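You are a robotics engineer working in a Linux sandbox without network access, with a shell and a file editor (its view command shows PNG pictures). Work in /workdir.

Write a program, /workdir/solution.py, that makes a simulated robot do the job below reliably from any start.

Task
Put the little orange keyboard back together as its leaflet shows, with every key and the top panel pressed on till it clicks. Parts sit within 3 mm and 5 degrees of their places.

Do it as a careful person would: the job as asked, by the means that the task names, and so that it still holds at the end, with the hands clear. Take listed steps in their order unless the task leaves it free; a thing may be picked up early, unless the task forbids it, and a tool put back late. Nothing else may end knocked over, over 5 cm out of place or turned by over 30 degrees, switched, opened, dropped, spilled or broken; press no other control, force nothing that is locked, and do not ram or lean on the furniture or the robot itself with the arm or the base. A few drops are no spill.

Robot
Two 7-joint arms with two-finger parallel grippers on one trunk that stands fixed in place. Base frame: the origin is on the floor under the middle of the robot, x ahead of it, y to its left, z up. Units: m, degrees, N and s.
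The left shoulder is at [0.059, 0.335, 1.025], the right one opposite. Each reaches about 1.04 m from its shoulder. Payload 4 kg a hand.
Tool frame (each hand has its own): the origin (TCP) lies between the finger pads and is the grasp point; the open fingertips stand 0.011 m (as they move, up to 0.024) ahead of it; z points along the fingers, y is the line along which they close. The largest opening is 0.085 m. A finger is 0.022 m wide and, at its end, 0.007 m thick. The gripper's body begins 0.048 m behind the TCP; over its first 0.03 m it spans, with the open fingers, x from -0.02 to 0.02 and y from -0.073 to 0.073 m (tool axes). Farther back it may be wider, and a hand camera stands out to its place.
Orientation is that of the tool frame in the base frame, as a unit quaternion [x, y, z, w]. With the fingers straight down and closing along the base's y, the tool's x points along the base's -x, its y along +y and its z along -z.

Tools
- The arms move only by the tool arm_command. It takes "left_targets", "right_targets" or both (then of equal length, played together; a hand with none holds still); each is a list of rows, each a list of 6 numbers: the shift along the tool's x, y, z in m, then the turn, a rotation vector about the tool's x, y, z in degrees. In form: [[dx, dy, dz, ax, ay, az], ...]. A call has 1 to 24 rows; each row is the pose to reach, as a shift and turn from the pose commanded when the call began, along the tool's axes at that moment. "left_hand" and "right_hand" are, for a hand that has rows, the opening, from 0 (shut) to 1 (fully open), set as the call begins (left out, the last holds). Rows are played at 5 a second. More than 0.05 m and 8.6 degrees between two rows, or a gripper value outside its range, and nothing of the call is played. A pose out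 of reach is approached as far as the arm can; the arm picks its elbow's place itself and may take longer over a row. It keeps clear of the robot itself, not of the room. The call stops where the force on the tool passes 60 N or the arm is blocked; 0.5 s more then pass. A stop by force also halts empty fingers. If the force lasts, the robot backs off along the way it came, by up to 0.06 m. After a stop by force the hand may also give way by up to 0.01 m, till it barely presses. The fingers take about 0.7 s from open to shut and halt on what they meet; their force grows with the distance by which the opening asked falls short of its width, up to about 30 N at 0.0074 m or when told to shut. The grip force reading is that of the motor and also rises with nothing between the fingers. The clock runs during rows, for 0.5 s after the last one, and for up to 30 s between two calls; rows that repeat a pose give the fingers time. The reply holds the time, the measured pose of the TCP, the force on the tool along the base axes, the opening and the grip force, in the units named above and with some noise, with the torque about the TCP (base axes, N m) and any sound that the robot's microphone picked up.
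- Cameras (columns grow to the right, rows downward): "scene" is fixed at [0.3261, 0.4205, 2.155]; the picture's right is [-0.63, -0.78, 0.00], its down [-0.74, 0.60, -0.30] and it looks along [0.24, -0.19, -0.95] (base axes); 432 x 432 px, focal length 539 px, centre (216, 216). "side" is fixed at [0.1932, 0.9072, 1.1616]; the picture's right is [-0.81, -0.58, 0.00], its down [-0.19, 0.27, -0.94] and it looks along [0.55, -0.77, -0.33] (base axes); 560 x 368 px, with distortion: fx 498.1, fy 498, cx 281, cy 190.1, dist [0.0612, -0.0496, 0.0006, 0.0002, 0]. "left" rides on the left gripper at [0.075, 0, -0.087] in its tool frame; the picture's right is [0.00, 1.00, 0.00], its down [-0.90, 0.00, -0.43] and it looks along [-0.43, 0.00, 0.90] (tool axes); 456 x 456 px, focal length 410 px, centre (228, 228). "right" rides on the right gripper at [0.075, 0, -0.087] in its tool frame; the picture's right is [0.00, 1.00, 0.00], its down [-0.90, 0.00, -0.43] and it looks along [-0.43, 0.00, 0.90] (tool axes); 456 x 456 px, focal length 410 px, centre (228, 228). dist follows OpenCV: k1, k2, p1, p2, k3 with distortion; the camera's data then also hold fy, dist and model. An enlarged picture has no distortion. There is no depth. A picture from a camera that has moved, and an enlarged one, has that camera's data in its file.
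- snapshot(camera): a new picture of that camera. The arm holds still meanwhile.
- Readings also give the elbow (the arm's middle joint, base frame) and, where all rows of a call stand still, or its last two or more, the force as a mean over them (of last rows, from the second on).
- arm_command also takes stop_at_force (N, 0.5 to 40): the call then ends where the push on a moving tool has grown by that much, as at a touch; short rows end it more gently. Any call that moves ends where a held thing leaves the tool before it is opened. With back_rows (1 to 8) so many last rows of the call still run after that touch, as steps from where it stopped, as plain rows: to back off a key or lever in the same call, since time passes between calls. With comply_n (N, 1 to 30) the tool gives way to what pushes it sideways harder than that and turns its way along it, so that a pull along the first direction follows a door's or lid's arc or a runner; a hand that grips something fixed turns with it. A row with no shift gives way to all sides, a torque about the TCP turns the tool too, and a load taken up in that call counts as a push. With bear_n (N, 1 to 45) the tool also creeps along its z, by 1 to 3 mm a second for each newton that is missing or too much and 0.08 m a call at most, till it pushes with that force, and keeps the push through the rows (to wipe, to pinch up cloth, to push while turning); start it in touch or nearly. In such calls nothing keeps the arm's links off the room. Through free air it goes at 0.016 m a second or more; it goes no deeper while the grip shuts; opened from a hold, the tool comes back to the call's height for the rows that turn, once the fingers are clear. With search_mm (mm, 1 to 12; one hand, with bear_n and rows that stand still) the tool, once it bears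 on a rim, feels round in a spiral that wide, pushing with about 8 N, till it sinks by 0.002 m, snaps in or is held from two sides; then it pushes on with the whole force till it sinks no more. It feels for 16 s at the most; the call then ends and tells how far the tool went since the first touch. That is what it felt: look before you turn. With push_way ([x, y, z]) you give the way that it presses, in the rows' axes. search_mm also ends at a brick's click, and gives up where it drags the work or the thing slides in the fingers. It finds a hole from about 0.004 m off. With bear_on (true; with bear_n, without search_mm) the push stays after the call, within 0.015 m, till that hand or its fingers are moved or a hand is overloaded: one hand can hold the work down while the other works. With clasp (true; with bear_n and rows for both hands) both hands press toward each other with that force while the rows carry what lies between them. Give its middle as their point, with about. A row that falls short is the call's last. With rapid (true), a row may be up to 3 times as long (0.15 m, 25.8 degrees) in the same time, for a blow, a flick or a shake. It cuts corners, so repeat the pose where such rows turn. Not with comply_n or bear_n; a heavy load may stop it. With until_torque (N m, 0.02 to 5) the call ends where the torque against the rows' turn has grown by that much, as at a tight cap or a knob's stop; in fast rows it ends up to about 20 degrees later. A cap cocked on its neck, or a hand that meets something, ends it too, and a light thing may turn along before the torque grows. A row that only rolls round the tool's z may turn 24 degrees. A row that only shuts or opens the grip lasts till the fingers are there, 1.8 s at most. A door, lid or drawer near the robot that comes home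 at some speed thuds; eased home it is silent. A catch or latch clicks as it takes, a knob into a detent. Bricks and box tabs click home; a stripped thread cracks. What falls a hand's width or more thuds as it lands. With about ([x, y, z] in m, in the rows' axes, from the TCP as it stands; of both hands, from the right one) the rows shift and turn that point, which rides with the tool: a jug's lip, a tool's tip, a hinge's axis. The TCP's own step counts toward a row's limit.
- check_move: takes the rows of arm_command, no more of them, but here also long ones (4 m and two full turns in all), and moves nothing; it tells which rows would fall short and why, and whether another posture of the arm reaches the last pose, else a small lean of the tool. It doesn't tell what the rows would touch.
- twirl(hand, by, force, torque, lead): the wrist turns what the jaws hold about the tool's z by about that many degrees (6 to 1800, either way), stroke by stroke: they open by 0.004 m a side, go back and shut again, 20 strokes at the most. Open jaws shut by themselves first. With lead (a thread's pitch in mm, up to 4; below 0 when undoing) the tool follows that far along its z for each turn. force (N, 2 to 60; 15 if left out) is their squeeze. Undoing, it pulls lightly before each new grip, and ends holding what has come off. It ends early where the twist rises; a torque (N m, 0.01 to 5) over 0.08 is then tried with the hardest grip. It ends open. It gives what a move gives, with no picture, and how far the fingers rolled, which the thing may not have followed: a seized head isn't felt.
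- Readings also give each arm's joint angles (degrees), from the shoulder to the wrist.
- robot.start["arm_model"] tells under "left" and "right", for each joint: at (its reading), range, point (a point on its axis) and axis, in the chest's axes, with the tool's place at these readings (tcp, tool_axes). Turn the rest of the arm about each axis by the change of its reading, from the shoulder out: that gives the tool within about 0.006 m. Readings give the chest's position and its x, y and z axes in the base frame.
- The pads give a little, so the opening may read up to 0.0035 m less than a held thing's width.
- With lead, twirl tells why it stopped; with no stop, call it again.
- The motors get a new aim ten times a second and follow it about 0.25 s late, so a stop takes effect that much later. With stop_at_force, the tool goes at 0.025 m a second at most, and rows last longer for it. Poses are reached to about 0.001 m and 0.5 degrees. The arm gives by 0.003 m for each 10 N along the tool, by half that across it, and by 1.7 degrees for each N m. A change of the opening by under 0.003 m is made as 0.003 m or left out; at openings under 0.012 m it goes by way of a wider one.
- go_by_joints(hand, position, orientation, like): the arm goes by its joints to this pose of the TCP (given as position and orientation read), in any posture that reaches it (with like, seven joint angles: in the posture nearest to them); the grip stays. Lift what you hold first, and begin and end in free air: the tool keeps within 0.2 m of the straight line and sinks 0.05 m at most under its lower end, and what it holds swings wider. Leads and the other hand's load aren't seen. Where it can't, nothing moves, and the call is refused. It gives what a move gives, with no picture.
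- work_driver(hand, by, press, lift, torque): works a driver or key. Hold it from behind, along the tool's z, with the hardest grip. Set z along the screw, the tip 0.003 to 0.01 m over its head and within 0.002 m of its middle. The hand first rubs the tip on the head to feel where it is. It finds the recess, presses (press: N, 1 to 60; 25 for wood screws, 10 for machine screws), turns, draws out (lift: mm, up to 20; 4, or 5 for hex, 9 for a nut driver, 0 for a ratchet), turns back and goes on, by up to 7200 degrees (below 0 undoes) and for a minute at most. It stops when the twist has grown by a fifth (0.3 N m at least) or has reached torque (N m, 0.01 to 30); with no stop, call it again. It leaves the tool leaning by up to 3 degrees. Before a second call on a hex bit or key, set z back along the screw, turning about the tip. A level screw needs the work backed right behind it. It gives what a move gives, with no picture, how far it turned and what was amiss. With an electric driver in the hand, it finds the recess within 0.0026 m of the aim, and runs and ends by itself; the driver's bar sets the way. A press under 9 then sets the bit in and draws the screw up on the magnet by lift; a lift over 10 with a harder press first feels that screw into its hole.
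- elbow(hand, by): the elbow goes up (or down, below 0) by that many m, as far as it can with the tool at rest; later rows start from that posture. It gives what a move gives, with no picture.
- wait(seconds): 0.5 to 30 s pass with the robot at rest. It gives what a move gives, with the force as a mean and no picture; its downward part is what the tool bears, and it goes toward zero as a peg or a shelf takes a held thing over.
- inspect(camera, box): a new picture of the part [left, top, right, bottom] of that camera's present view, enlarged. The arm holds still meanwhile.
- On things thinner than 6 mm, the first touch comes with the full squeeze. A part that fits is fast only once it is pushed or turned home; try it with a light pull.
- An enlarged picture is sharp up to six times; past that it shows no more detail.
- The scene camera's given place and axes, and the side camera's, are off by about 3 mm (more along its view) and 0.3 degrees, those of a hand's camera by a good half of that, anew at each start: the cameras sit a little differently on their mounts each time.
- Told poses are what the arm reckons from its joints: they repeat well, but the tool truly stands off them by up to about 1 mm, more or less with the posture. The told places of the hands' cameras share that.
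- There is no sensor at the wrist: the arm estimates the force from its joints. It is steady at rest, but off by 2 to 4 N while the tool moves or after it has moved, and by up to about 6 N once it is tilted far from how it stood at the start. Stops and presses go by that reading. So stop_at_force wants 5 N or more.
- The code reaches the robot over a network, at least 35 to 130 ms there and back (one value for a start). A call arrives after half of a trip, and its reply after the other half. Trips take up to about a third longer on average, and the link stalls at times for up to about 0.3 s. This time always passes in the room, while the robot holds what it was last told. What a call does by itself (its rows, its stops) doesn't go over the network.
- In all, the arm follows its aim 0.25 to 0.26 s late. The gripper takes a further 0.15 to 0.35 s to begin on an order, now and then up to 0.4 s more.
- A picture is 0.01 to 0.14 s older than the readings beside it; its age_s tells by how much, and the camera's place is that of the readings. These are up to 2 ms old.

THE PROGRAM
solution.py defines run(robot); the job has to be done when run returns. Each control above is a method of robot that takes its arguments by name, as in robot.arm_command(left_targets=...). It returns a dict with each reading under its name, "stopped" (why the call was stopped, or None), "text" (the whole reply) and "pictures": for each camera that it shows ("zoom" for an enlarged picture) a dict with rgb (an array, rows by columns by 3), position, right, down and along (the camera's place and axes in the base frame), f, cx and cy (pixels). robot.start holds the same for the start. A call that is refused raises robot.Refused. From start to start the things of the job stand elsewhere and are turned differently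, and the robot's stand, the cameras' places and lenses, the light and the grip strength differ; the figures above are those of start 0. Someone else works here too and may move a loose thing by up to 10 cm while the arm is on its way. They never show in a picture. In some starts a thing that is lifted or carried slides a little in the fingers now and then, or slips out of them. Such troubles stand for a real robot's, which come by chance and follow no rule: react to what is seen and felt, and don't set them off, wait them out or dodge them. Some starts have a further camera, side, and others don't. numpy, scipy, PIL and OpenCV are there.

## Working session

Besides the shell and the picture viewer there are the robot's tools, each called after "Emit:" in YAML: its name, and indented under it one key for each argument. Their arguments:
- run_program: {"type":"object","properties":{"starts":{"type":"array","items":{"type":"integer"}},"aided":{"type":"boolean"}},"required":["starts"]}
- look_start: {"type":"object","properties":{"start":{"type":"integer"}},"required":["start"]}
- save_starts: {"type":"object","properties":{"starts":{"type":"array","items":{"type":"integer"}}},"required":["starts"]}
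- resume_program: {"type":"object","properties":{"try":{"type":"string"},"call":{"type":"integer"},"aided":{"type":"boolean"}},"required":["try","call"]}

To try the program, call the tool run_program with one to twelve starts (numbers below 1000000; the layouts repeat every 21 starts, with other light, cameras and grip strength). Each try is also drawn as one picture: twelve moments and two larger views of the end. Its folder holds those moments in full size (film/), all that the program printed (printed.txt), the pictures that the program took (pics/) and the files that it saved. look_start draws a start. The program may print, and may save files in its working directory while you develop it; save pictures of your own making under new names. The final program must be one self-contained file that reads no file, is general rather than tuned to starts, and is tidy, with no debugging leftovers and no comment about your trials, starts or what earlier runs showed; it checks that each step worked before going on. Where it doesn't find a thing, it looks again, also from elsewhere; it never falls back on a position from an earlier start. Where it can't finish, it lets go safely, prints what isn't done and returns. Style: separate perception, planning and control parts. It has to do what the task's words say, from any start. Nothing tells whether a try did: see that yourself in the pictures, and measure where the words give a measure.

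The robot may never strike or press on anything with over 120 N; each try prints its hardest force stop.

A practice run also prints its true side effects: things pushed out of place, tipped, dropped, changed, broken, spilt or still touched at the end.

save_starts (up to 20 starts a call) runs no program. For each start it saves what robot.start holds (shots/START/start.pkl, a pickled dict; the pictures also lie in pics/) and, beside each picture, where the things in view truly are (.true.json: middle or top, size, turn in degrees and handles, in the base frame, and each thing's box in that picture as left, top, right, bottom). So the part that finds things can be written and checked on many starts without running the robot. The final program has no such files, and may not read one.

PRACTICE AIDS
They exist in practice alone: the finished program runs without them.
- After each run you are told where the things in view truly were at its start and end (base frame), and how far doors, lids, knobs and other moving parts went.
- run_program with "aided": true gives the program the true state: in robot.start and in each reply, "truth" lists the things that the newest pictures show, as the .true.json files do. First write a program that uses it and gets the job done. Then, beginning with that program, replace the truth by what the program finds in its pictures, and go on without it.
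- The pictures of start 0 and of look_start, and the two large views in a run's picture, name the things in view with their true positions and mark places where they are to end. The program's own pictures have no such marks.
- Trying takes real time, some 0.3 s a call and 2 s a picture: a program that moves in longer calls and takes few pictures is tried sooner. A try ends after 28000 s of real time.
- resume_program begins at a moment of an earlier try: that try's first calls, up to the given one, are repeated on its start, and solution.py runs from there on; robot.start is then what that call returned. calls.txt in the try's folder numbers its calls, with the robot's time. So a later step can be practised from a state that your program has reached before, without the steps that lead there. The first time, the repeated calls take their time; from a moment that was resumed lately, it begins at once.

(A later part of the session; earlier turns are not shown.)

```bash
cd /workdir && ls && wc -l src/*.py && cat src/00_head.py src/50_control.py
```

```text
pics
runs
shots
solution.py
src
start0
w
   106 src/00_head.py
   225 src/10_shapes.py
   239 src/20_fit.py
   150 src/30_detect.py
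   105 src/32_strays.py
   213 src/35_bench.py
   420 src/40_plan.py
   178 src/50_control.py
   462 src/60_job.py
    14 src/90_run.py
  2112 total
"""Put the little keyboard together in the order of its leaflet.

The parts are found and measured with the hand cameras by fitting edge models to the pictures.
Each one is set on its pegs while the camera sees both part and case, and is then pressed home.

Parts of this file: geometry, the shapes of the things, perception, planning, control, the job.
Lengths are in metres and angles in degrees, except where a name or a comment says mm.
"""
import copy
import functools
import itertools

import cv2
import numpy as np
from scipy.optimize import least_squares
from scipy.spatial import ConvexHull
from scipy.spatial.transform import Rotation

MM = 0.001
WORK_MIDDLE = np.array([0.75, 0.08])     # about the middle of the table in front of the robot
USUAL_TABLE_HEIGHTS = (0.74, 0.72, 0.76, 0.70, 0.78, 0.68, 0.80)


# ======================================================================================
# Geometry
# ======================================================================================

def turn(axis, degrees):
    """A turn about one axis, as a 4 x 4 pose."""
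    pose = np.eye(4)
    pose[:3, :3] = Rotation.from_euler(axis, degrees, degrees=True).as_matrix()
    return pose


def shift(x=0.0, y=0.0, z=0.0):
    pose = np.eye(4)
    pose[:3, 3] = x, y, z
    return pose


def twist(step):
    """The pose for a shift and a rotation vector in radians."""
    pose = shift(*step[:3])
    pose[:3, :3] = Rotation.from_rotvec(step[3:]).as_matrix()
    return pose


def untwist(pose):
    return np.r_[pose[:3, 3], Rotation.from_matrix(pose[:3, :3]).as_rotvec()]


def inverse(pose):
    result = np.eye(4)
    result[:3, :3] = pose[:3, :3].T
    result[:3, 3] = -pose[:3, :3].T @ pose[:3, 3]
    return result


def apply(pose, points):
    return np.asarray(points, float) @ pose[:3, :3].T + pose[:3, 3]


def flat(x, y, z, yaw):
    return shift(x, y, z) @ turn("z", yaw)


def yaw_of(pose):
    return float(np.degrees(np.arctan2(pose[1, 0], pose[0, 0])))


def roll_of(pose):
    return float(np.degrees(np.arctan2(pose[2, 1], pose[2, 2])))


def pitch_of(pose):
    return float(np.degrees(-np.arcsin(pose[2, 0])))


def grounded(pose, z):
    """The pose of a thing that rests on a level."""
    return flat(pose[0, 3], pose[1, 3], z, yaw_of(pose))


def raised(pose, by):
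    return shift(0, 0, by) @ pose


def wrap(degrees):
    return (degrees + 180.0) % 360.0 - 180.0


def apart(one, other):
    """The distance and the angle between two poses."""
    step = untwist(inverse(one) @ other)
    return np.linalg.norm(step[:3]), np.degrees(np.linalg.norm(step[3:]))


def blend(start, end, share):
    """The pose a share of the way from start to end."""
    return start @ twist(untwist(inverse(start) @ end) * share)


def along_lines(pairs):
    """Points at most 4 mm apart on the lines between pairs of points."""
    return np.vstack([np.linspace(a, b, int(np.linalg.norm(np.subtract(a, b)) / (4 * MM)) + 2) for a, b in pairs])



# ======================================================================================
# Control
# ======================================================================================

class Trouble(Exception):
    """A step did not work out, and may be tried again."""


class Lost(Exception):
    """A thing is nowhere to be seen."""


UP = np.array([0.0, 0.0, 1.0])


class Arm:
    """One arm with its gripper and its camera."""

    def __init__(self, robot, hand):
        self.robot, self.hand, self.chain = robot, hand, Chain(robot.start, hand)
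        self.mount = None       # where the camera truly sits on the hand
        self.snaps = 0          # how many parts were heard to snap on since this was cleared
        self.pops = 0           # and to come off again
        self.read(robot.start)
        if hand in robot.start["pictures"]:
            self.view(robot.start["pictures"][hand])

    def read(self, reply):
        self.pose = shift(*reply[self.hand + "_position"])
        self.pose[:3, :3] = Rotation.from_quat(reply[self.hand + "_orientation"]).as_matrix()
        self.opening = reply[self.hand + "_gripper_width"]
        self.force = np.array(reply[self.hand + "_ft_force"])
        self.joints = np.array(reply[self.hand + "_joint angles"])
        heard = str(reply.get("heard"))
        self.snaps += heard.count("snap") + heard.count("click")
        self.pops += heard.count("pop")

    @property
    def tip(self):
        """The middle of the fingertips' lowest edge."""
        return apply(self.pose, (-PAD_HALF, 0, fingertip(self.opening)))

    def call(self, control, **arguments):
        """Run one of the robot's controls. Tells whether it ran to its end."""
        try:
            reply = control(**arguments)
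        except self.robot.Refused as refusal:
            log('      refused', str(refusal)[:200])  #DBG
            return False
        self.read(reply)
        if reply.get('heard') or reply["stopped"] or 'short' in reply['text']: log('      !', reply['time'], reply.get('heard'), str(reply["stopped"])[:70], [l[:150] for l in reply['text'].splitlines() if 'short' in l])  #DBG
        return not reply["stopped"]

    def play(self, steps, opening=None, **options):
        """Send rows to the arm; steps are poses relative to the tool."""
        rows = [untwist(step) for step in steps]
        options[self.hand + "_targets"] = [[*map(float, row[:3]), *map(float, np.degrees(row[3:]))] for row in rows]
        if opening is not None:
            options[self.hand + "_hand"] = float(np.clip(opening / WIDEST, 0, 1))
        return self.call(self.robot.arm_command, **options)

    def move(self, *goals, opening=None, stride=0.04, **options):
        """Go through the goals in straight lines, easing in and out. Tells whether nothing stopped it."""
        start, poses = self.pose, []
        for origin, goal in zip((start,) + goals, goals):
            distance, angle = apart(origin, goal)
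            count = int(max(distance / stride, angle / 7))
            strides = np.ones(1) if count == 0 else np.r_[0.5, np.ones(count), 0.5, 0.15]
            poses += [blend(origin, goal, share) for share in strides.cumsum() / strides.sum()]
        for first in range(0, len(poses), 24):
            batch = poses[first:first + 24]
            if not self.play([inverse(start) @ pose for pose in batch], opening, **options):
                return False
            start, opening = batch[-1], None
        return True

    def miss(self, goal):
        """How far the hand is from a goal; a degree counts as a millimetre."""
        distance, angle = apart(self.pose, goal)
        return max(distance, angle * MM)

    def reach(self, *goals, **options):
        """Move through free air, and make sure of having got there."""
        if not self.move(*goals, **options) or self.miss(goals[-1]) > 1.5 * MM and not self.move(goals[-1]):
            raise Trouble(f"the {self.hand} arm was stopped on its way")
        if self.miss(goals[-1]) > 4 * MM:
            raise Trouble(f"the {self.hand} arm fell short")

    def rise_to(self, level):
        if self.pose[2, 3] < level - 0.01:
            self.move(raised(self.pose, level - self.pose[2, 3]))

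    def travel(self, goal, level, opening=None):
        """Take the empty hand to the goal, with the TCP above a level on the way.

        Long ways are gone by the joints, which keeps the elbow in and the wrist unwound.
        """
        distance, angle = apart(self.pose, goal)
        far = distance > 0.2 or angle > 40 or np.abs(self.joints[2::2]).max() > 120
        level += 0.04 * far
        above = raised(goal, max(level - goal[2, 3], 0))
        self.rise_to(level)
        if far:
            self.call(self.robot.go_by_joints, hand=self.hand, position=above[:3, 3].tolist(),
                      orientation=Rotation.from_matrix(above[:3, :3]).as_quat().tolist(),
                      like=self.chain.posture(above).tolist())
        if self.miss(above) > 0.01 and above[2, 3] > goal[2, 3]:
            self.reach(above, goal, opening=opening)
        else:
            self.reach(goal, opening=opening)

    def park(self, level):
        self.travel(tool_at((0.47, 0.37 * self.chain.side, 1.0), 0, 0, WIDEST), level)

    def nudge(self, offset, rows=1, opening=None, **options):
        """Shift the commanded pose along the base axes, also while the tool is pressed against something."""
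        local = self.pose[:3, :3].T @ offset
        return self.play([shift(*local * (row + 1) / rows) for row in range(rows)], opening, **options)

    def set_opening(self, opening):
        self.play([np.eye(4)], opening)

    def view(self, picture):
        if self.mount is None and self.opening > 0.9 * WIDEST:
            self.mount = true_mount(picture, self.pose, self.opening)
        return View(picture, self.pose, told_mount(picture, self.pose) if self.mount is None else self.mount, self.opening)

    def look(self):
        return self.view(self.robot.snapshot(camera=self.hand)["pictures"][self.hand])

    def touch_down(self, depth):
        """Go straight down by that much at most. Tells whether the fingers came to rest on something."""
        floor = self.pose[2, 3] - depth
        for _ in range(3):
            if self.move(raised(self.pose, floor - self.pose[2, 3]), stop_at_force=6):
                return self.pose[2, 3] > floor + 2.5 * MM
            height = self.pose[2, 3]
            self.nudge(-1.5 * MM * UP)
            if height - self.pose[2, 3] < 0.9 * MM:
                return True
        return False

    @property
    def pressing_way(self):
        """The way to command so as to press straight down: under load the arm leans away from its shoulder."""
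        inward = (SHOULDERS[self.hand] - self.pose[:3, 3]) * (1, 1, 0)
        way = 0.26 * inward / np.linalg.norm(inward) - UP
        return way / np.linalg.norm(way)

    def bear(self, offset, force, rows=1):
        """Shift the tool while it bears down."""
        return self.nudge(offset, rows, bear_n=force, push_way=(self.pose[:3, :3].T @ self.pressing_way).tolist())

    def press(self, at_rest):
        """Press down in rising steps, with no push sideways, till a click is heard."""
        snaps = self.snaps
        for force, rows in ((14, 1), (24, 1), (33, 1), (41, 1), (45, 3), (45, 6), (None, 2), (None, 2)):
            felt = self.force - at_rest
            aside = felt * (1, 1, 0) * 0.2 * MM
            if self.snaps > snaps or felt[2] > 50:
                return
            if not (self.bear(aside, force, rows) if force else self.nudge(aside + 4 * MM * self.pressing_way, rows)):
                return
            log('     press', force, self.force - at_rest, self.tip * 1000)  #DBG

    def lift_off(self):
        self.nudge(-0.04 * self.pressing_way, 3)

    def drag(self, legs, force):
        """Slide what lies under the fingertips along these shifts, bearing down on it."""
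        for goal in self.pose[:3, 3] + np.cumsum(legs, axis=0):
            for _ in range(3):
                rest = (goal - self.pose[:3, 3]) * (1, 1, 0)
                if self.bear(rest, force, min(int(np.linalg.norm(rest) / 0.012) + 2, 24)):
                    break
            log('     drag', self.force, self.tip * 1000)  #DBG
```

```bash
cd /workdir && cat src/40_plan.py
```

```text
# ======================================================================================
# Planning
# ======================================================================================

CAMERA_DOWN = 25.42     # at this tilt of the tool its camera looks straight down


def tool_at(point, heading, tilt, opening, lean=0.0):
    """The tool pose that has the fingertips' lowest edge at the point.

    The fingers point down and, by the tilt, toward the heading; the camera is on that side too.
    """
    attitude = turn("z", heading) @ turn("x", lean) @ turn("y", -tilt) @ turn("x", 180)
    return shift(*point) @ attitude @ shift(PAD_HALF, 0, -fingertip(opening))


def camera_at(x, y, z, heading=0.0, tilt=CAMERA_DOWN):
    """The tool pose that has the camera at this place."""
    attitude = tool_at((0, 0, 0), heading, tilt, 0)
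    attitude[:3, 3] = 0
    return shift(x, y, z) @ attitude @ shift(*-CAMERA_MOUNT[:3, 3])


SHOULDERS = {"left": np.array([0.059, 0.335, 1.025]), "right": np.array([0.059, -0.335, 1.025])}
UPPER_ARM, FOREARM = 0.42, 0.315
STRETCH = 0.72          # the farthest that a wrist is asked to go from its shoulder
ACROSS = 0.22           # and the farthest beyond the robot's middle, where the other hand is parked
CARRY = 0.06            # parts are carried this high above the table
HOVER = 0.08            # a part is looked at from this far above its grip
ROOM = 2.5 * MM         # the fingers keep at least this far from other things


def within_reach(hand, tools, spare=0.0):
    """Whether the arm, with its elbow up, can take all of these tool poses."""
    for tool in tools:
        wrist, side = apply(tool, (0, 0, -WRIST_BACK)), np.sign(SHOULDERS[hand][1])
        line = wrist - SHOULDERS[hand]
        length = np.linalg.norm(line)
        if not 0.3 < length < STRETCH - spare or abs(yaw_of(tool)) > 150 or -side * wrist[1] > ACROSS - spare:
            return False
        slope = np.arcsin(line[2] / length)
        slope -= np.arccos((FOREARM ** 2 + length ** 2 - UPPER_ARM ** 2) / (2 * FOREARM * length))
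        forearm = np.r_[line[:2] / np.linalg.norm(line[:2]) * np.cos(slope), np.sin(slope)]
        if forearm @ tool[:3, 2] < np.cos(np.radians(108)):
            return False
    return True


class Chain:
    """The joints of an arm, from the robot's own model."""

    ELBOW_OUT = 0.38    # furniture may stand beside the shoulders, so the elbows should stay inside of this

    def __init__(self, start, hand):
        model, chest = start["arm_model"][hand], shift(*start["chest position"])
        chest[:3, :3] = np.transpose(start["chest axes"])
        tool = shift(*model["tcp"])
        tool[:3, :3] = Rotation.from_matrix(np.transpose(model["tool_axes"])).as_matrix()
        self.at, self.limits, self.tool = np.array(model["at"]), np.transpose(model["range"]), chest @ tool
        self.points, self.axes = apply(chest, model["point"]), np.array(model["axis"]) @ chest[:3, :3].T
        self.side = np.sign(SHOULDERS[hand][1])

    def place(self, joints):
        """The tool's pose and the elbow's position at these joint angles."""
        turns = Rotation.from_rotvec(self.axes * np.radians(joints - self.at)[:, None]).as_matrix()
        poses = [np.eye(4)]
        for point, matrix in zip(self.points, turns):
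            joint = shift(*(point - matrix @ point))
            joint[:3, :3] = matrix
            poses.append(poses[-1] @ joint)
        return poses[-1] @ self.tool, apply(poses[3], self.points[3])

    def posture(self, tool):
        """Joint angles for a tool pose, with the elbow up and inboard and the wrist unwound."""
        def errors(joints):
            pose, elbow = self.place(joints)
            miss = untwist(inverse(tool) @ pose) * np.repeat((1e4, 2e3), 3)
            return np.r_[miss, 500 * max(self.side * elbow[1] - self.ELBOW_OUT, 0), joints[2::2] * (1, 0.25, 0.2)]

        found = [least_squares(errors, [1, 40, 1, 90, 1, wrist, 1], bounds=self.limits, ftol=1e-4, max_nfev=60)
                 for wrist in (40, -40)]
        return min(found, key=lambda result: result.cost).x


@functools.lru_cache(maxsize=None)
def hand_points(opening):
    body = np.array(block(-0.022, 0.022, -0.06, 0.06, -0.08, -0.048))
    return along_lines(pair for solid in finger_solids(opening) + [body] for pair in itertools.combinations(solid, 2))


@functools.lru_cache(maxsize=None)
def foot_points(shape):
    low, high = shape.low, shape.high
    return along_lines(loop(rectangle(low[0], high[0], low[1], high[1], 4 * MM)))


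def sweep_clearance(bench, thing, poses):
    """The room around a thing as it slides over the table through these poses."""
    points = np.vstack([apply(pose, foot_points(thing.shape)) for pose in poses])
    return min(bench.ground.room(points).min(), clearance(points, bench.all_but(thing)))


class Grip:
    """A way to hold a part: axes at the fingertips, x along the pads, and the tool's tilt. Sizes in mm.

    The gap is left on either side as the fingers come down. With a skew they come down turned by
    that much, and swing the part into line as they shut.
    """

    def __init__(self, axes, tilt, width, cost, gap=5.5, skew=0):
        self.axes, self.width, self.cost, self.skew = axes, width * MM, cost, skew
        self.tool = self.axes @ tool_at((0, 0, 0), 0, tilt, self.width)
        self.opening = ((width + 16 * np.sin(np.radians(abs(skew)))) / np.cos(np.radians(skew)) + 2 * gap) * MM
        self.swings = [self.axes @ turn("z", angle) @ inverse(self.axes)
                       for angle in np.linspace(0, skew, abs(skew) // 4 + 1)]


@functools.lru_cache(maxsize=None)
def grips(kind):
    """The grips that leave the fingers room at a part's place in the case, the best first."""
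    if kind == "board":
        found = [Grip(shift(x * MM, 0, 3.2 * MM), tilt, 13, abs(skew) / 20 + abs(x + 20) / 30 + abs(tilt - 45) / 5, skew=skew)
                 for x in (-20, -38, 0, -55) for tilt in (45, 50) for skew in range(-55, 56, 5)]
    elif kind == "panel":
        found = [Grip(flat(0, -back * side * MM, 7.5 * MM, 90 * side), tilt, 55.6, back / 20 + abs(tilt - 42) / 8)
                 for side in (-1, 1) for back in (10, 30, 45) for tilt in (30, 35, 40, 45, 50, 55)]
    else:
        spots, height, width = ((-20, -28, -4), 14, 11) if kind == "black key" else ((-46, -56), 10.5, 22.2)
        found = [Grip(shift(x * MM, 0, height * MM), tilt, width, number + (tilt - 40) / 10 + (5.5 - gap), gap)
                 for number, x in enumerate(spots) for tilt in (40, 45, 50, 55) for gap in (5.5, 3.5)]
    return sorted(found, key=lambda grip: grip.cost)


@functools.lru_cache(maxsize=None)
def cross_section(kind, roll, x):
    """The y and z of points within a rolled key at x from its middle; all in mm."""
    grid = np.stack(np.meshgrid(x, np.arange(-15, 15, 0.25), np.arange(-15, 15, 0.25)), axis=-1).reshape(-1, 3)
    return grid[SHAPES[kind].outside(apply(inverse(SHAPES[kind].attitude(roll)), grid * MM)) < 0, 1:]


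def cross_grips(kind, roll, spots, headings, tilts):
    """Grips across a rolled key, at spots along it where its section is even under the pads; the best first."""
    found = []
    for x, heading, tilt, depth in itertools.product(spots, headings, tilts, (12, 8.5, 5.5)):
        slope, way = np.tan(np.radians(tilt)), np.cos(np.radians(heading))
        ends = (x - way * (depth * slope + 2), x + way * min(depth / slope, 14))
        sections = [cross_section(kind, roll, round(end)) for end in ends]
        if min(map(len, sections)) == 0 or np.abs(sections[0].max(0) - sections[1].max(0)).max() > 1 or np.abs(
                sections[0].min(0) - sections[1].min(0)).max() > 1:
            continue
        level = sections[0][:, 1].max() - depth
        across = sections[0][sections[0][:, 1] > level, 0]
        axes = inverse(SHAPES[kind].attitude(roll)) @ flat(x * MM, across.mean() * MM, level * MM, heading)
        if level > sections[0][:, 1].min() + 1.7:
            found += [Grip(axes, tilt, np.ptp(across), abs(np.mean(ends) + 8) / 25 + (12 - depth) / 5 + (5.5 - gap) / 1.5, gap)
                      for gap in (5.5, 3.5, 2.5)]
    return sorted(found, key=lambda grip: grip.cost)


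@functools.lru_cache(maxsize=None)
def moving_grips(kind, roll):
    """Any grips by which a key can be moved about the table."""
    half = int(SHAPES[kind].high[0] / MM)
    return cross_grips(kind, roll, np.linspace(3 - half, half - 3, half // 5), (0, 180), (12, 30, 45))


@functools.lru_cache(maxsize=None)
def tipping_grips(kind, roll):
    """The grips by which a key can be tipped onto its tail."""
    return cross_grips(kind, roll, (-16, -26, 0) if kind == "black key" else (-46, -55), (0,), (57,))


def stations(kind):
    """Where a held part pauses on its way down, as shifts from its place; at the last it is let go.

    At the first two it is clear of the pegs and of its neighbours.
    """
    heights = {"board": (34, 12, 0.5), "black key": (30, 13, 5), "panel": (22, 14, 4)}.get(kind, (30, 19, 12, 4.5))
    poses = [shift(z=height * MM) for height in heights]
    if kind == "panel":
        poses[0] = shift(x=-55 * MM) @ poses[0]
    return poses


def misfit(shape, pose, goal):
    """How far a part stands aside of its goal and above it, each at the worst corner of its base.

    A part has more play along its length, so a misfit that way counts less.
    """
    corners = shape.corners(np.eye(4))[:4]
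    offsets = apply(inverse(goal) @ pose, corners) - corners
    weights = (0.6, 1) if shape.is_key else (1, 1)
    return np.linalg.norm(offsets[:, :2] * weights, axis=1).max(), offsets[:, 2].max()


def can_set(bench, hand, held, place):
    """Whether the part can be set on its pegs, the way it sits in the fingers now."""
    goal, tool = bench.case.pose @ place, inverse(held.in_hand)
    low = goal @ shift(z=2.5 * MM) @ stations(held.shape.kind)[-1] @ tool
    return (within_reach(hand, [goal @ station @ tool for station in stations(held.shape.kind)], -0.01)
            and clearance(apply(low, hand_points(held.grip.width)), [bench.case]) > -MM)


class Pick:
    """Which hand takes a thing how, with how much room for the fingers, and where it is to go."""

    def __init__(self, bench, thing, pose, grip, hand, about=np.eye(4)):
        self.thing, self.grip, self.hand, self.about, self.goal = thing, grip, hand, about, None
        tool, points = self.tool(pose), hand_points(grip.opening)
        points = np.vstack([apply(self.tool(pose, 0.012), points), apply(tool, points)])
        self.room = min(clearance(points, bench.all_but(thing)), points[:, 2].min() - bench.table_z + 4 * MM)
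        if grip.skew:
            self.room = min(self.room, sweep_clearance(bench, thing, [pose @ about @ swing for swing in grip.swings]))
        if any(np.all(np.less(apart(tool, failed), (4 * MM, 4))) for failed in bench.failed_grips):
            self.room = 0
        self.merit = min(self.room, 2 * ROOM) / MM - grip.cost

    def tool(self, pose, above=0.0):
        """The tool's pose at the thing, or on the way down to it."""
        pose = pose @ self.about @ self.grip.swings[-1]
        return shift(*above * (pose @ self.grip.axes)[:3, 2]) @ pose @ self.grip.tool


def hands_at(tool, spare=0.0):
    """The hands that can come down to this tool pose, the nearer first."""
    hands = sorted(SHOULDERS, key=lambda hand: np.linalg.norm(SHOULDERS[hand] - tool[:3, 3]))
    return [hand for hand in hands if within_reach(hand, (tool, raised(tool, HOVER)), spare)]


def ways_round(kind):
    return [np.eye(4), turn("z", 180)] if kind == "board" else [np.eye(4)]


def lies_at_place(bench, thing, place):
    """Whether a loose part has come to lie at a place of the case, ready to be pressed home."""
    return any(np.all(np.less(misfit(thing.shape, thing.pose, bench.case.pose @ place @ way), (1.5 * MM, 3 * MM)))
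               for way in ways_round(thing.kind))


def can_place(hand, grip, goal, kind, spare=0.0):
    """Whether a hand can set a part on its goal in the case with this grip."""
    return within_reach(hand, [goal @ station @ grip.tool for station in stations(kind)], spare)


def plan_pick(bench, thing, place, pose=None, spare=0.0):
    """The best way to take a thing to a place of the case, as it lies or if it lay at the pose; or None."""
    pose = bench.rest_pose(thing) if pose is None else pose
    best = None
    for grip, about in itertools.product(grips(thing.kind), ways_round(thing.kind)) if pose[2, 2] > 0.9 else ():
        if best and best.merit > 2 * ROOM / MM - grip.cost:
            break
        for hand, way in itertools.product(hands_at(pose @ about @ grip.swings[-1] @ grip.tool, spare), ways_round(thing.kind)):
            if can_place(hand, grip, bench.case.pose @ place @ way, thing.kind):
                pick = Pick(bench, thing, pose, grip, hand, about)
                pick.goal = place @ way
                best = pick if best is None or pick.merit > best.merit else best
                break
    return best


def roomy_picks(bench, thing, pose, choices, spare=0.0):
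    """The ways to take a thing by one of these grips that leave the fingers some room, the best first."""
    picks = [Pick(bench, thing, pose, grip, hand) for grip in choices for hand in hands_at(pose @ grip.tool, spare)]
    return sorted((pick for pick in picks if pick.room > 0.5 * ROOM), key=lambda pick: -pick.merit)


def nearest_roll(pose):
    return 90 * round(roll_of(pose) / 90) % 360


def lies_handy(bench, thing, pose, place):
    """Whether a part at this pose could well be taken to its place or, if it is toppled, be tipped on end."""
    if nearest_roll(pose) == 0:
        picks = [plan_pick(bench, thing, place, pose, spare=0.02)]
    else:
        picks = roomy_picks(bench, thing, pose, tipping_grips(thing.kind, nearest_roll(pose))[:1], spare=0.02)
    return any(pick and pick.room > 2 * ROOM for pick in picks)


def table_spots(bench):
    return np.array([(x, y, bench.table_z) for x in np.arange(0.54, 0.85, 0.02) for y in np.arange(-0.5, 0.7, 0.02)])


def can_sweep(hand, tools):
    """Whether an arm can go in straight lines through these tool poses without its wrist swinging far out."""
    between = [blend(*pair, share) for pair in zip(tools, tools[1:]) for share in (0.25, 0.5, 0.75)]
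    return (within_reach(hand, tools[1:], spare=0.01) and within_reach(hand, between)
            and all(abs(apply(tool, (0, 0, -WRIST_BACK))[1]) < 0.56 for tool in tools[1:]))


class Layout:
    """The free poses on the table for a part with a certain roll, the handiest first."""

    def __init__(self, bench, thing, roll, place):
        self.bench, self.thing, self.place, self.handy = bench, thing, place, {}
        attitude, spots = thing.shape.attitude(roll), table_spots(bench)
        corners = thing.shape.corners(attitude)
        (x0, y0, z0), (x1, y1, _) = corners.min(0), corners.max(0)
        feet, found = along_lines(loop(rectangle(x0, x1, y0, y1, 0))), []
        for yaw in range(-180, 180, 30):
            pose = flat(0, 0, -thing.shape.lowest(attitude), yaw) @ attitude
            gaps = bench.ground.room(spots[:, None] + apply(turn("z", yaw), feet), bench.all_but(thing)).min(1)
            costs = abs(yaw_of(pose)) / 20 + np.linalg.norm(spots - thing.pose[:3, 3], axis=1) / 0.1
            costs -= np.minimum(gaps, 0.025) / (4 * MM)
            found += [(cost, shift(*spot) @ pose) for cost, spot, gap in zip(costs, spots, gaps) if gap > 0.012]
        self.poses = [pose for _, pose in sorted(found, key=lambda entry: entry[0])]

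    def is_handy(self, number):
        if number not in self.handy:
            self.handy[number] = lies_handy(self.bench, self.thing, self.poses[number], self.place)
        return self.handy[number]

    def best(self, hand, start, tool, opening, any_will_do=False):
        """Where to lay the part, which a hand at the start holds with this tool pose; or None."""
        for number, pose in enumerate(self.poses):
            end = pose @ tool
            if (within_reach(hand, [end], spare=0.01) and (any_will_do or self.is_handy(number))
                    and can_sweep(hand, [start, raised(end, CARRY), end])
                    and clearance(apply(end, hand_points(opening)), self.bench.all_but(self.thing)) > 2 * ROOM):
                return pose
        return None


def plan_move(bench, thing, place):
    """A way to lay a key where it is handy for going to its place or, failing that, anywhere free; or None."""
    pose, picks = bench.rest_pose(thing), []
    for roll in rolls(thing.shape, 90):
        if abs(wrap(roll - roll_of(pose))) < 55:
            layout = Layout(bench, thing, roll, place)
            picks += [(pick, layout) for pick in roomy_picks(bench, thing, pose, moving_grips(thing.kind, roll))]
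    distinct = {}
    for pick, layout in sorted(picks, key=lambda entry: -entry[0].merit):
        distinct.setdefault((pick.hand, *pick.grip.tool[:3, 2].round(2)), (pick, layout))
    for anywhere in (False, True):
        for pick, layout in distinct.values():
            pick.goal = layout.best(pick.hand, raised(pick.tool(pose), CARRY), pick.grip.tool, pick.grip.opening, anywhere)
            if pick.goal is not None:
                return pick
    return None


def plan_righting(bench, thing, place):
    """A way to stand a toppled key on its tail, take it anew a quarter turn on and lay it down; or None.

    Gives the pick, whose goal is the standing pose, the second grip and the pose to lay it in.
    """
    pose, spots, half = bench.rest_pose(thing), table_spots(bench), thing.shape.high[0]
    roll = nearest_roll(pose)
    side = -1 if roll == 270 else 1
    second, layout = tipping_grips(thing.kind, (roll - 90 * side) % 360)[0], Layout(bench, thing, roll - 90 * side, place)
    gaps = np.minimum(bench.ground.room(spots, bench.all_but(thing)), bench.ground.room(spots) - 0.02).clip(0, 0.05)
    order = np.argsort(0.05 * np.linalg.norm(spots - pose[:3, 3], axis=1) - gaps)
    for pick in roomy_picks(bench, thing, pose, tipping_grips(thing.kind, roll))[:1]:
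        start = raised(pick.tool(pose), CARRY + half)
        for spot, heading in itertools.product(spots[order][gaps[order] > 0.022], (0, -20, 20, -90, 90, -100, 100)):
            standing = flat(*spot, heading + 45 * side) @ shift(z=half) @ turn("y", 90) @ thing.shape.attitude(roll)
            tools = [raised(standing, by) @ grip.tool
                     for by, grip in ((CARRY, pick.grip), (0, pick.grip), (0, second), (CARRY, second))]
            if within_reach(pick.hand, tools, spare=0.015) and can_sweep(pick.hand, [start] + tools):
                for anywhere in (False, True):
                    pick.goal, laid = standing, layout.best(pick.hand, tools[-1], second.tool, second.opening, anywhere)
                    if laid is not None:
                        return pick, second, laid
    return None


def plan_touch(axes, opening, hands, ends=()):
    """A hand and its tool pose for touching down at the axes, and sliding on to the ends; or None."""
    for tilt, hand in itertools.product((30, 40, 48, 55), hands):
        tools = [pose @ tool_at((0, 0, 0), 0, tilt, opening) for pose in (axes, raised(axes, 0.05), *ends)]
        if within_reach(hand, tools, spare=0.005):
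            return hand, tools[0]
    return None


def press_spots(kind):
    """Where to press a part home, in its own axes: first where that should do, then over each of its pegs."""
    spots = {"black key": [(-6, 0, 25.9), (18, 0, 25.9), (-32, 0, 25.9)],
             "panel": [(8, 2, 16.5), (8, 78, 16.5), (-16, -78, 16.5)]}.get(kind, [(-46, 0, 16), (60, 0, 16)])
    return [shift(*np.array(spot) * MM) for spot in spots]


DRAG_OPENING = 0.06
DRAG_SPOTS = {"board": flat(0, 0, 11 * MM, 90), "panel": shift(-13 * MM, 0, 16.5 * MM),
              "case": shift(76 * MM, 0, DECK_Z * MM)}
DRAG_FORCES = {"board": 14, "panel": 20, "case": 33}


def plan_drag(bench, thing, is_good, cell):
    """The shortest clear way to slide a thing to a pose that is good, as a hand, its tool pose and shifts."""
    pose = grounded(thing.pose, bench.table_z)
    axes = pose @ DRAG_SPOTS[thing.kind]
    if abs(yaw_of(axes)) > 90:
        axes = axes @ turn("z", 180)
    hands = sorted(SHOULDERS, key=lambda hand: np.linalg.norm(SHOULDERS[hand] - axes[:3, 3]))
    needed = min(2 * ROOM, sweep_clearance(bench, thing, [pose]) - MM)
    offsets = [np.array([x, y, 0]) * cell for x in range(-14, 4) for y in range(-12, 13) if x or y]
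    for offset in sorted(offsets, key=np.linalg.norm):
        if sweep_clearance(bench, thing, [shift(*offset) @ pose]) < 2 * ROOM or not is_good(shift(*offset) @ pose):
            continue
        for legs in ([offset], [offset * (0, 1, 0), offset * (1, 0, 0)], [offset * (1, 0, 0), offset * (0, 1, 0)]):
            corners = np.cumsum([np.zeros(3)] + legs, axis=0)
            poses = [shift(*point) @ pose for point in along_lines(zip(corners, corners[1:]))]
            touch = plan_touch(axes, DRAG_OPENING, hands, [shift(*corner) @ axes for corner in corners])
            if touch and sweep_clearance(bench, thing, poses) > needed:
                return (*touch, legs)
    return None


def bare_spot(bench, hand):
    """A spot of the table that is well clear of everything, and the tool pose that touches it; or None."""
    middle = (bench.case.pose[:3, 3] + SHOULDERS[hand] * (0, 1, 0) + bench.case.pose[:3, 3] * (1, 0, 1)) / 2
    spots = table_spots(bench)
    for spot in sorted(spots[bench.ground.room(spots, bench.things) > 0.025], key=lambda spot: np.linalg.norm(spot - middle)):
        tool = tool_at(spot, 0, 40, 0)
        if within_reach(hand, [tool]) and clearance(apply(raised(tool, -0.005), hand_points(0.0)), bench.things) > 0.015:
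            return spot, tool
    return None
```

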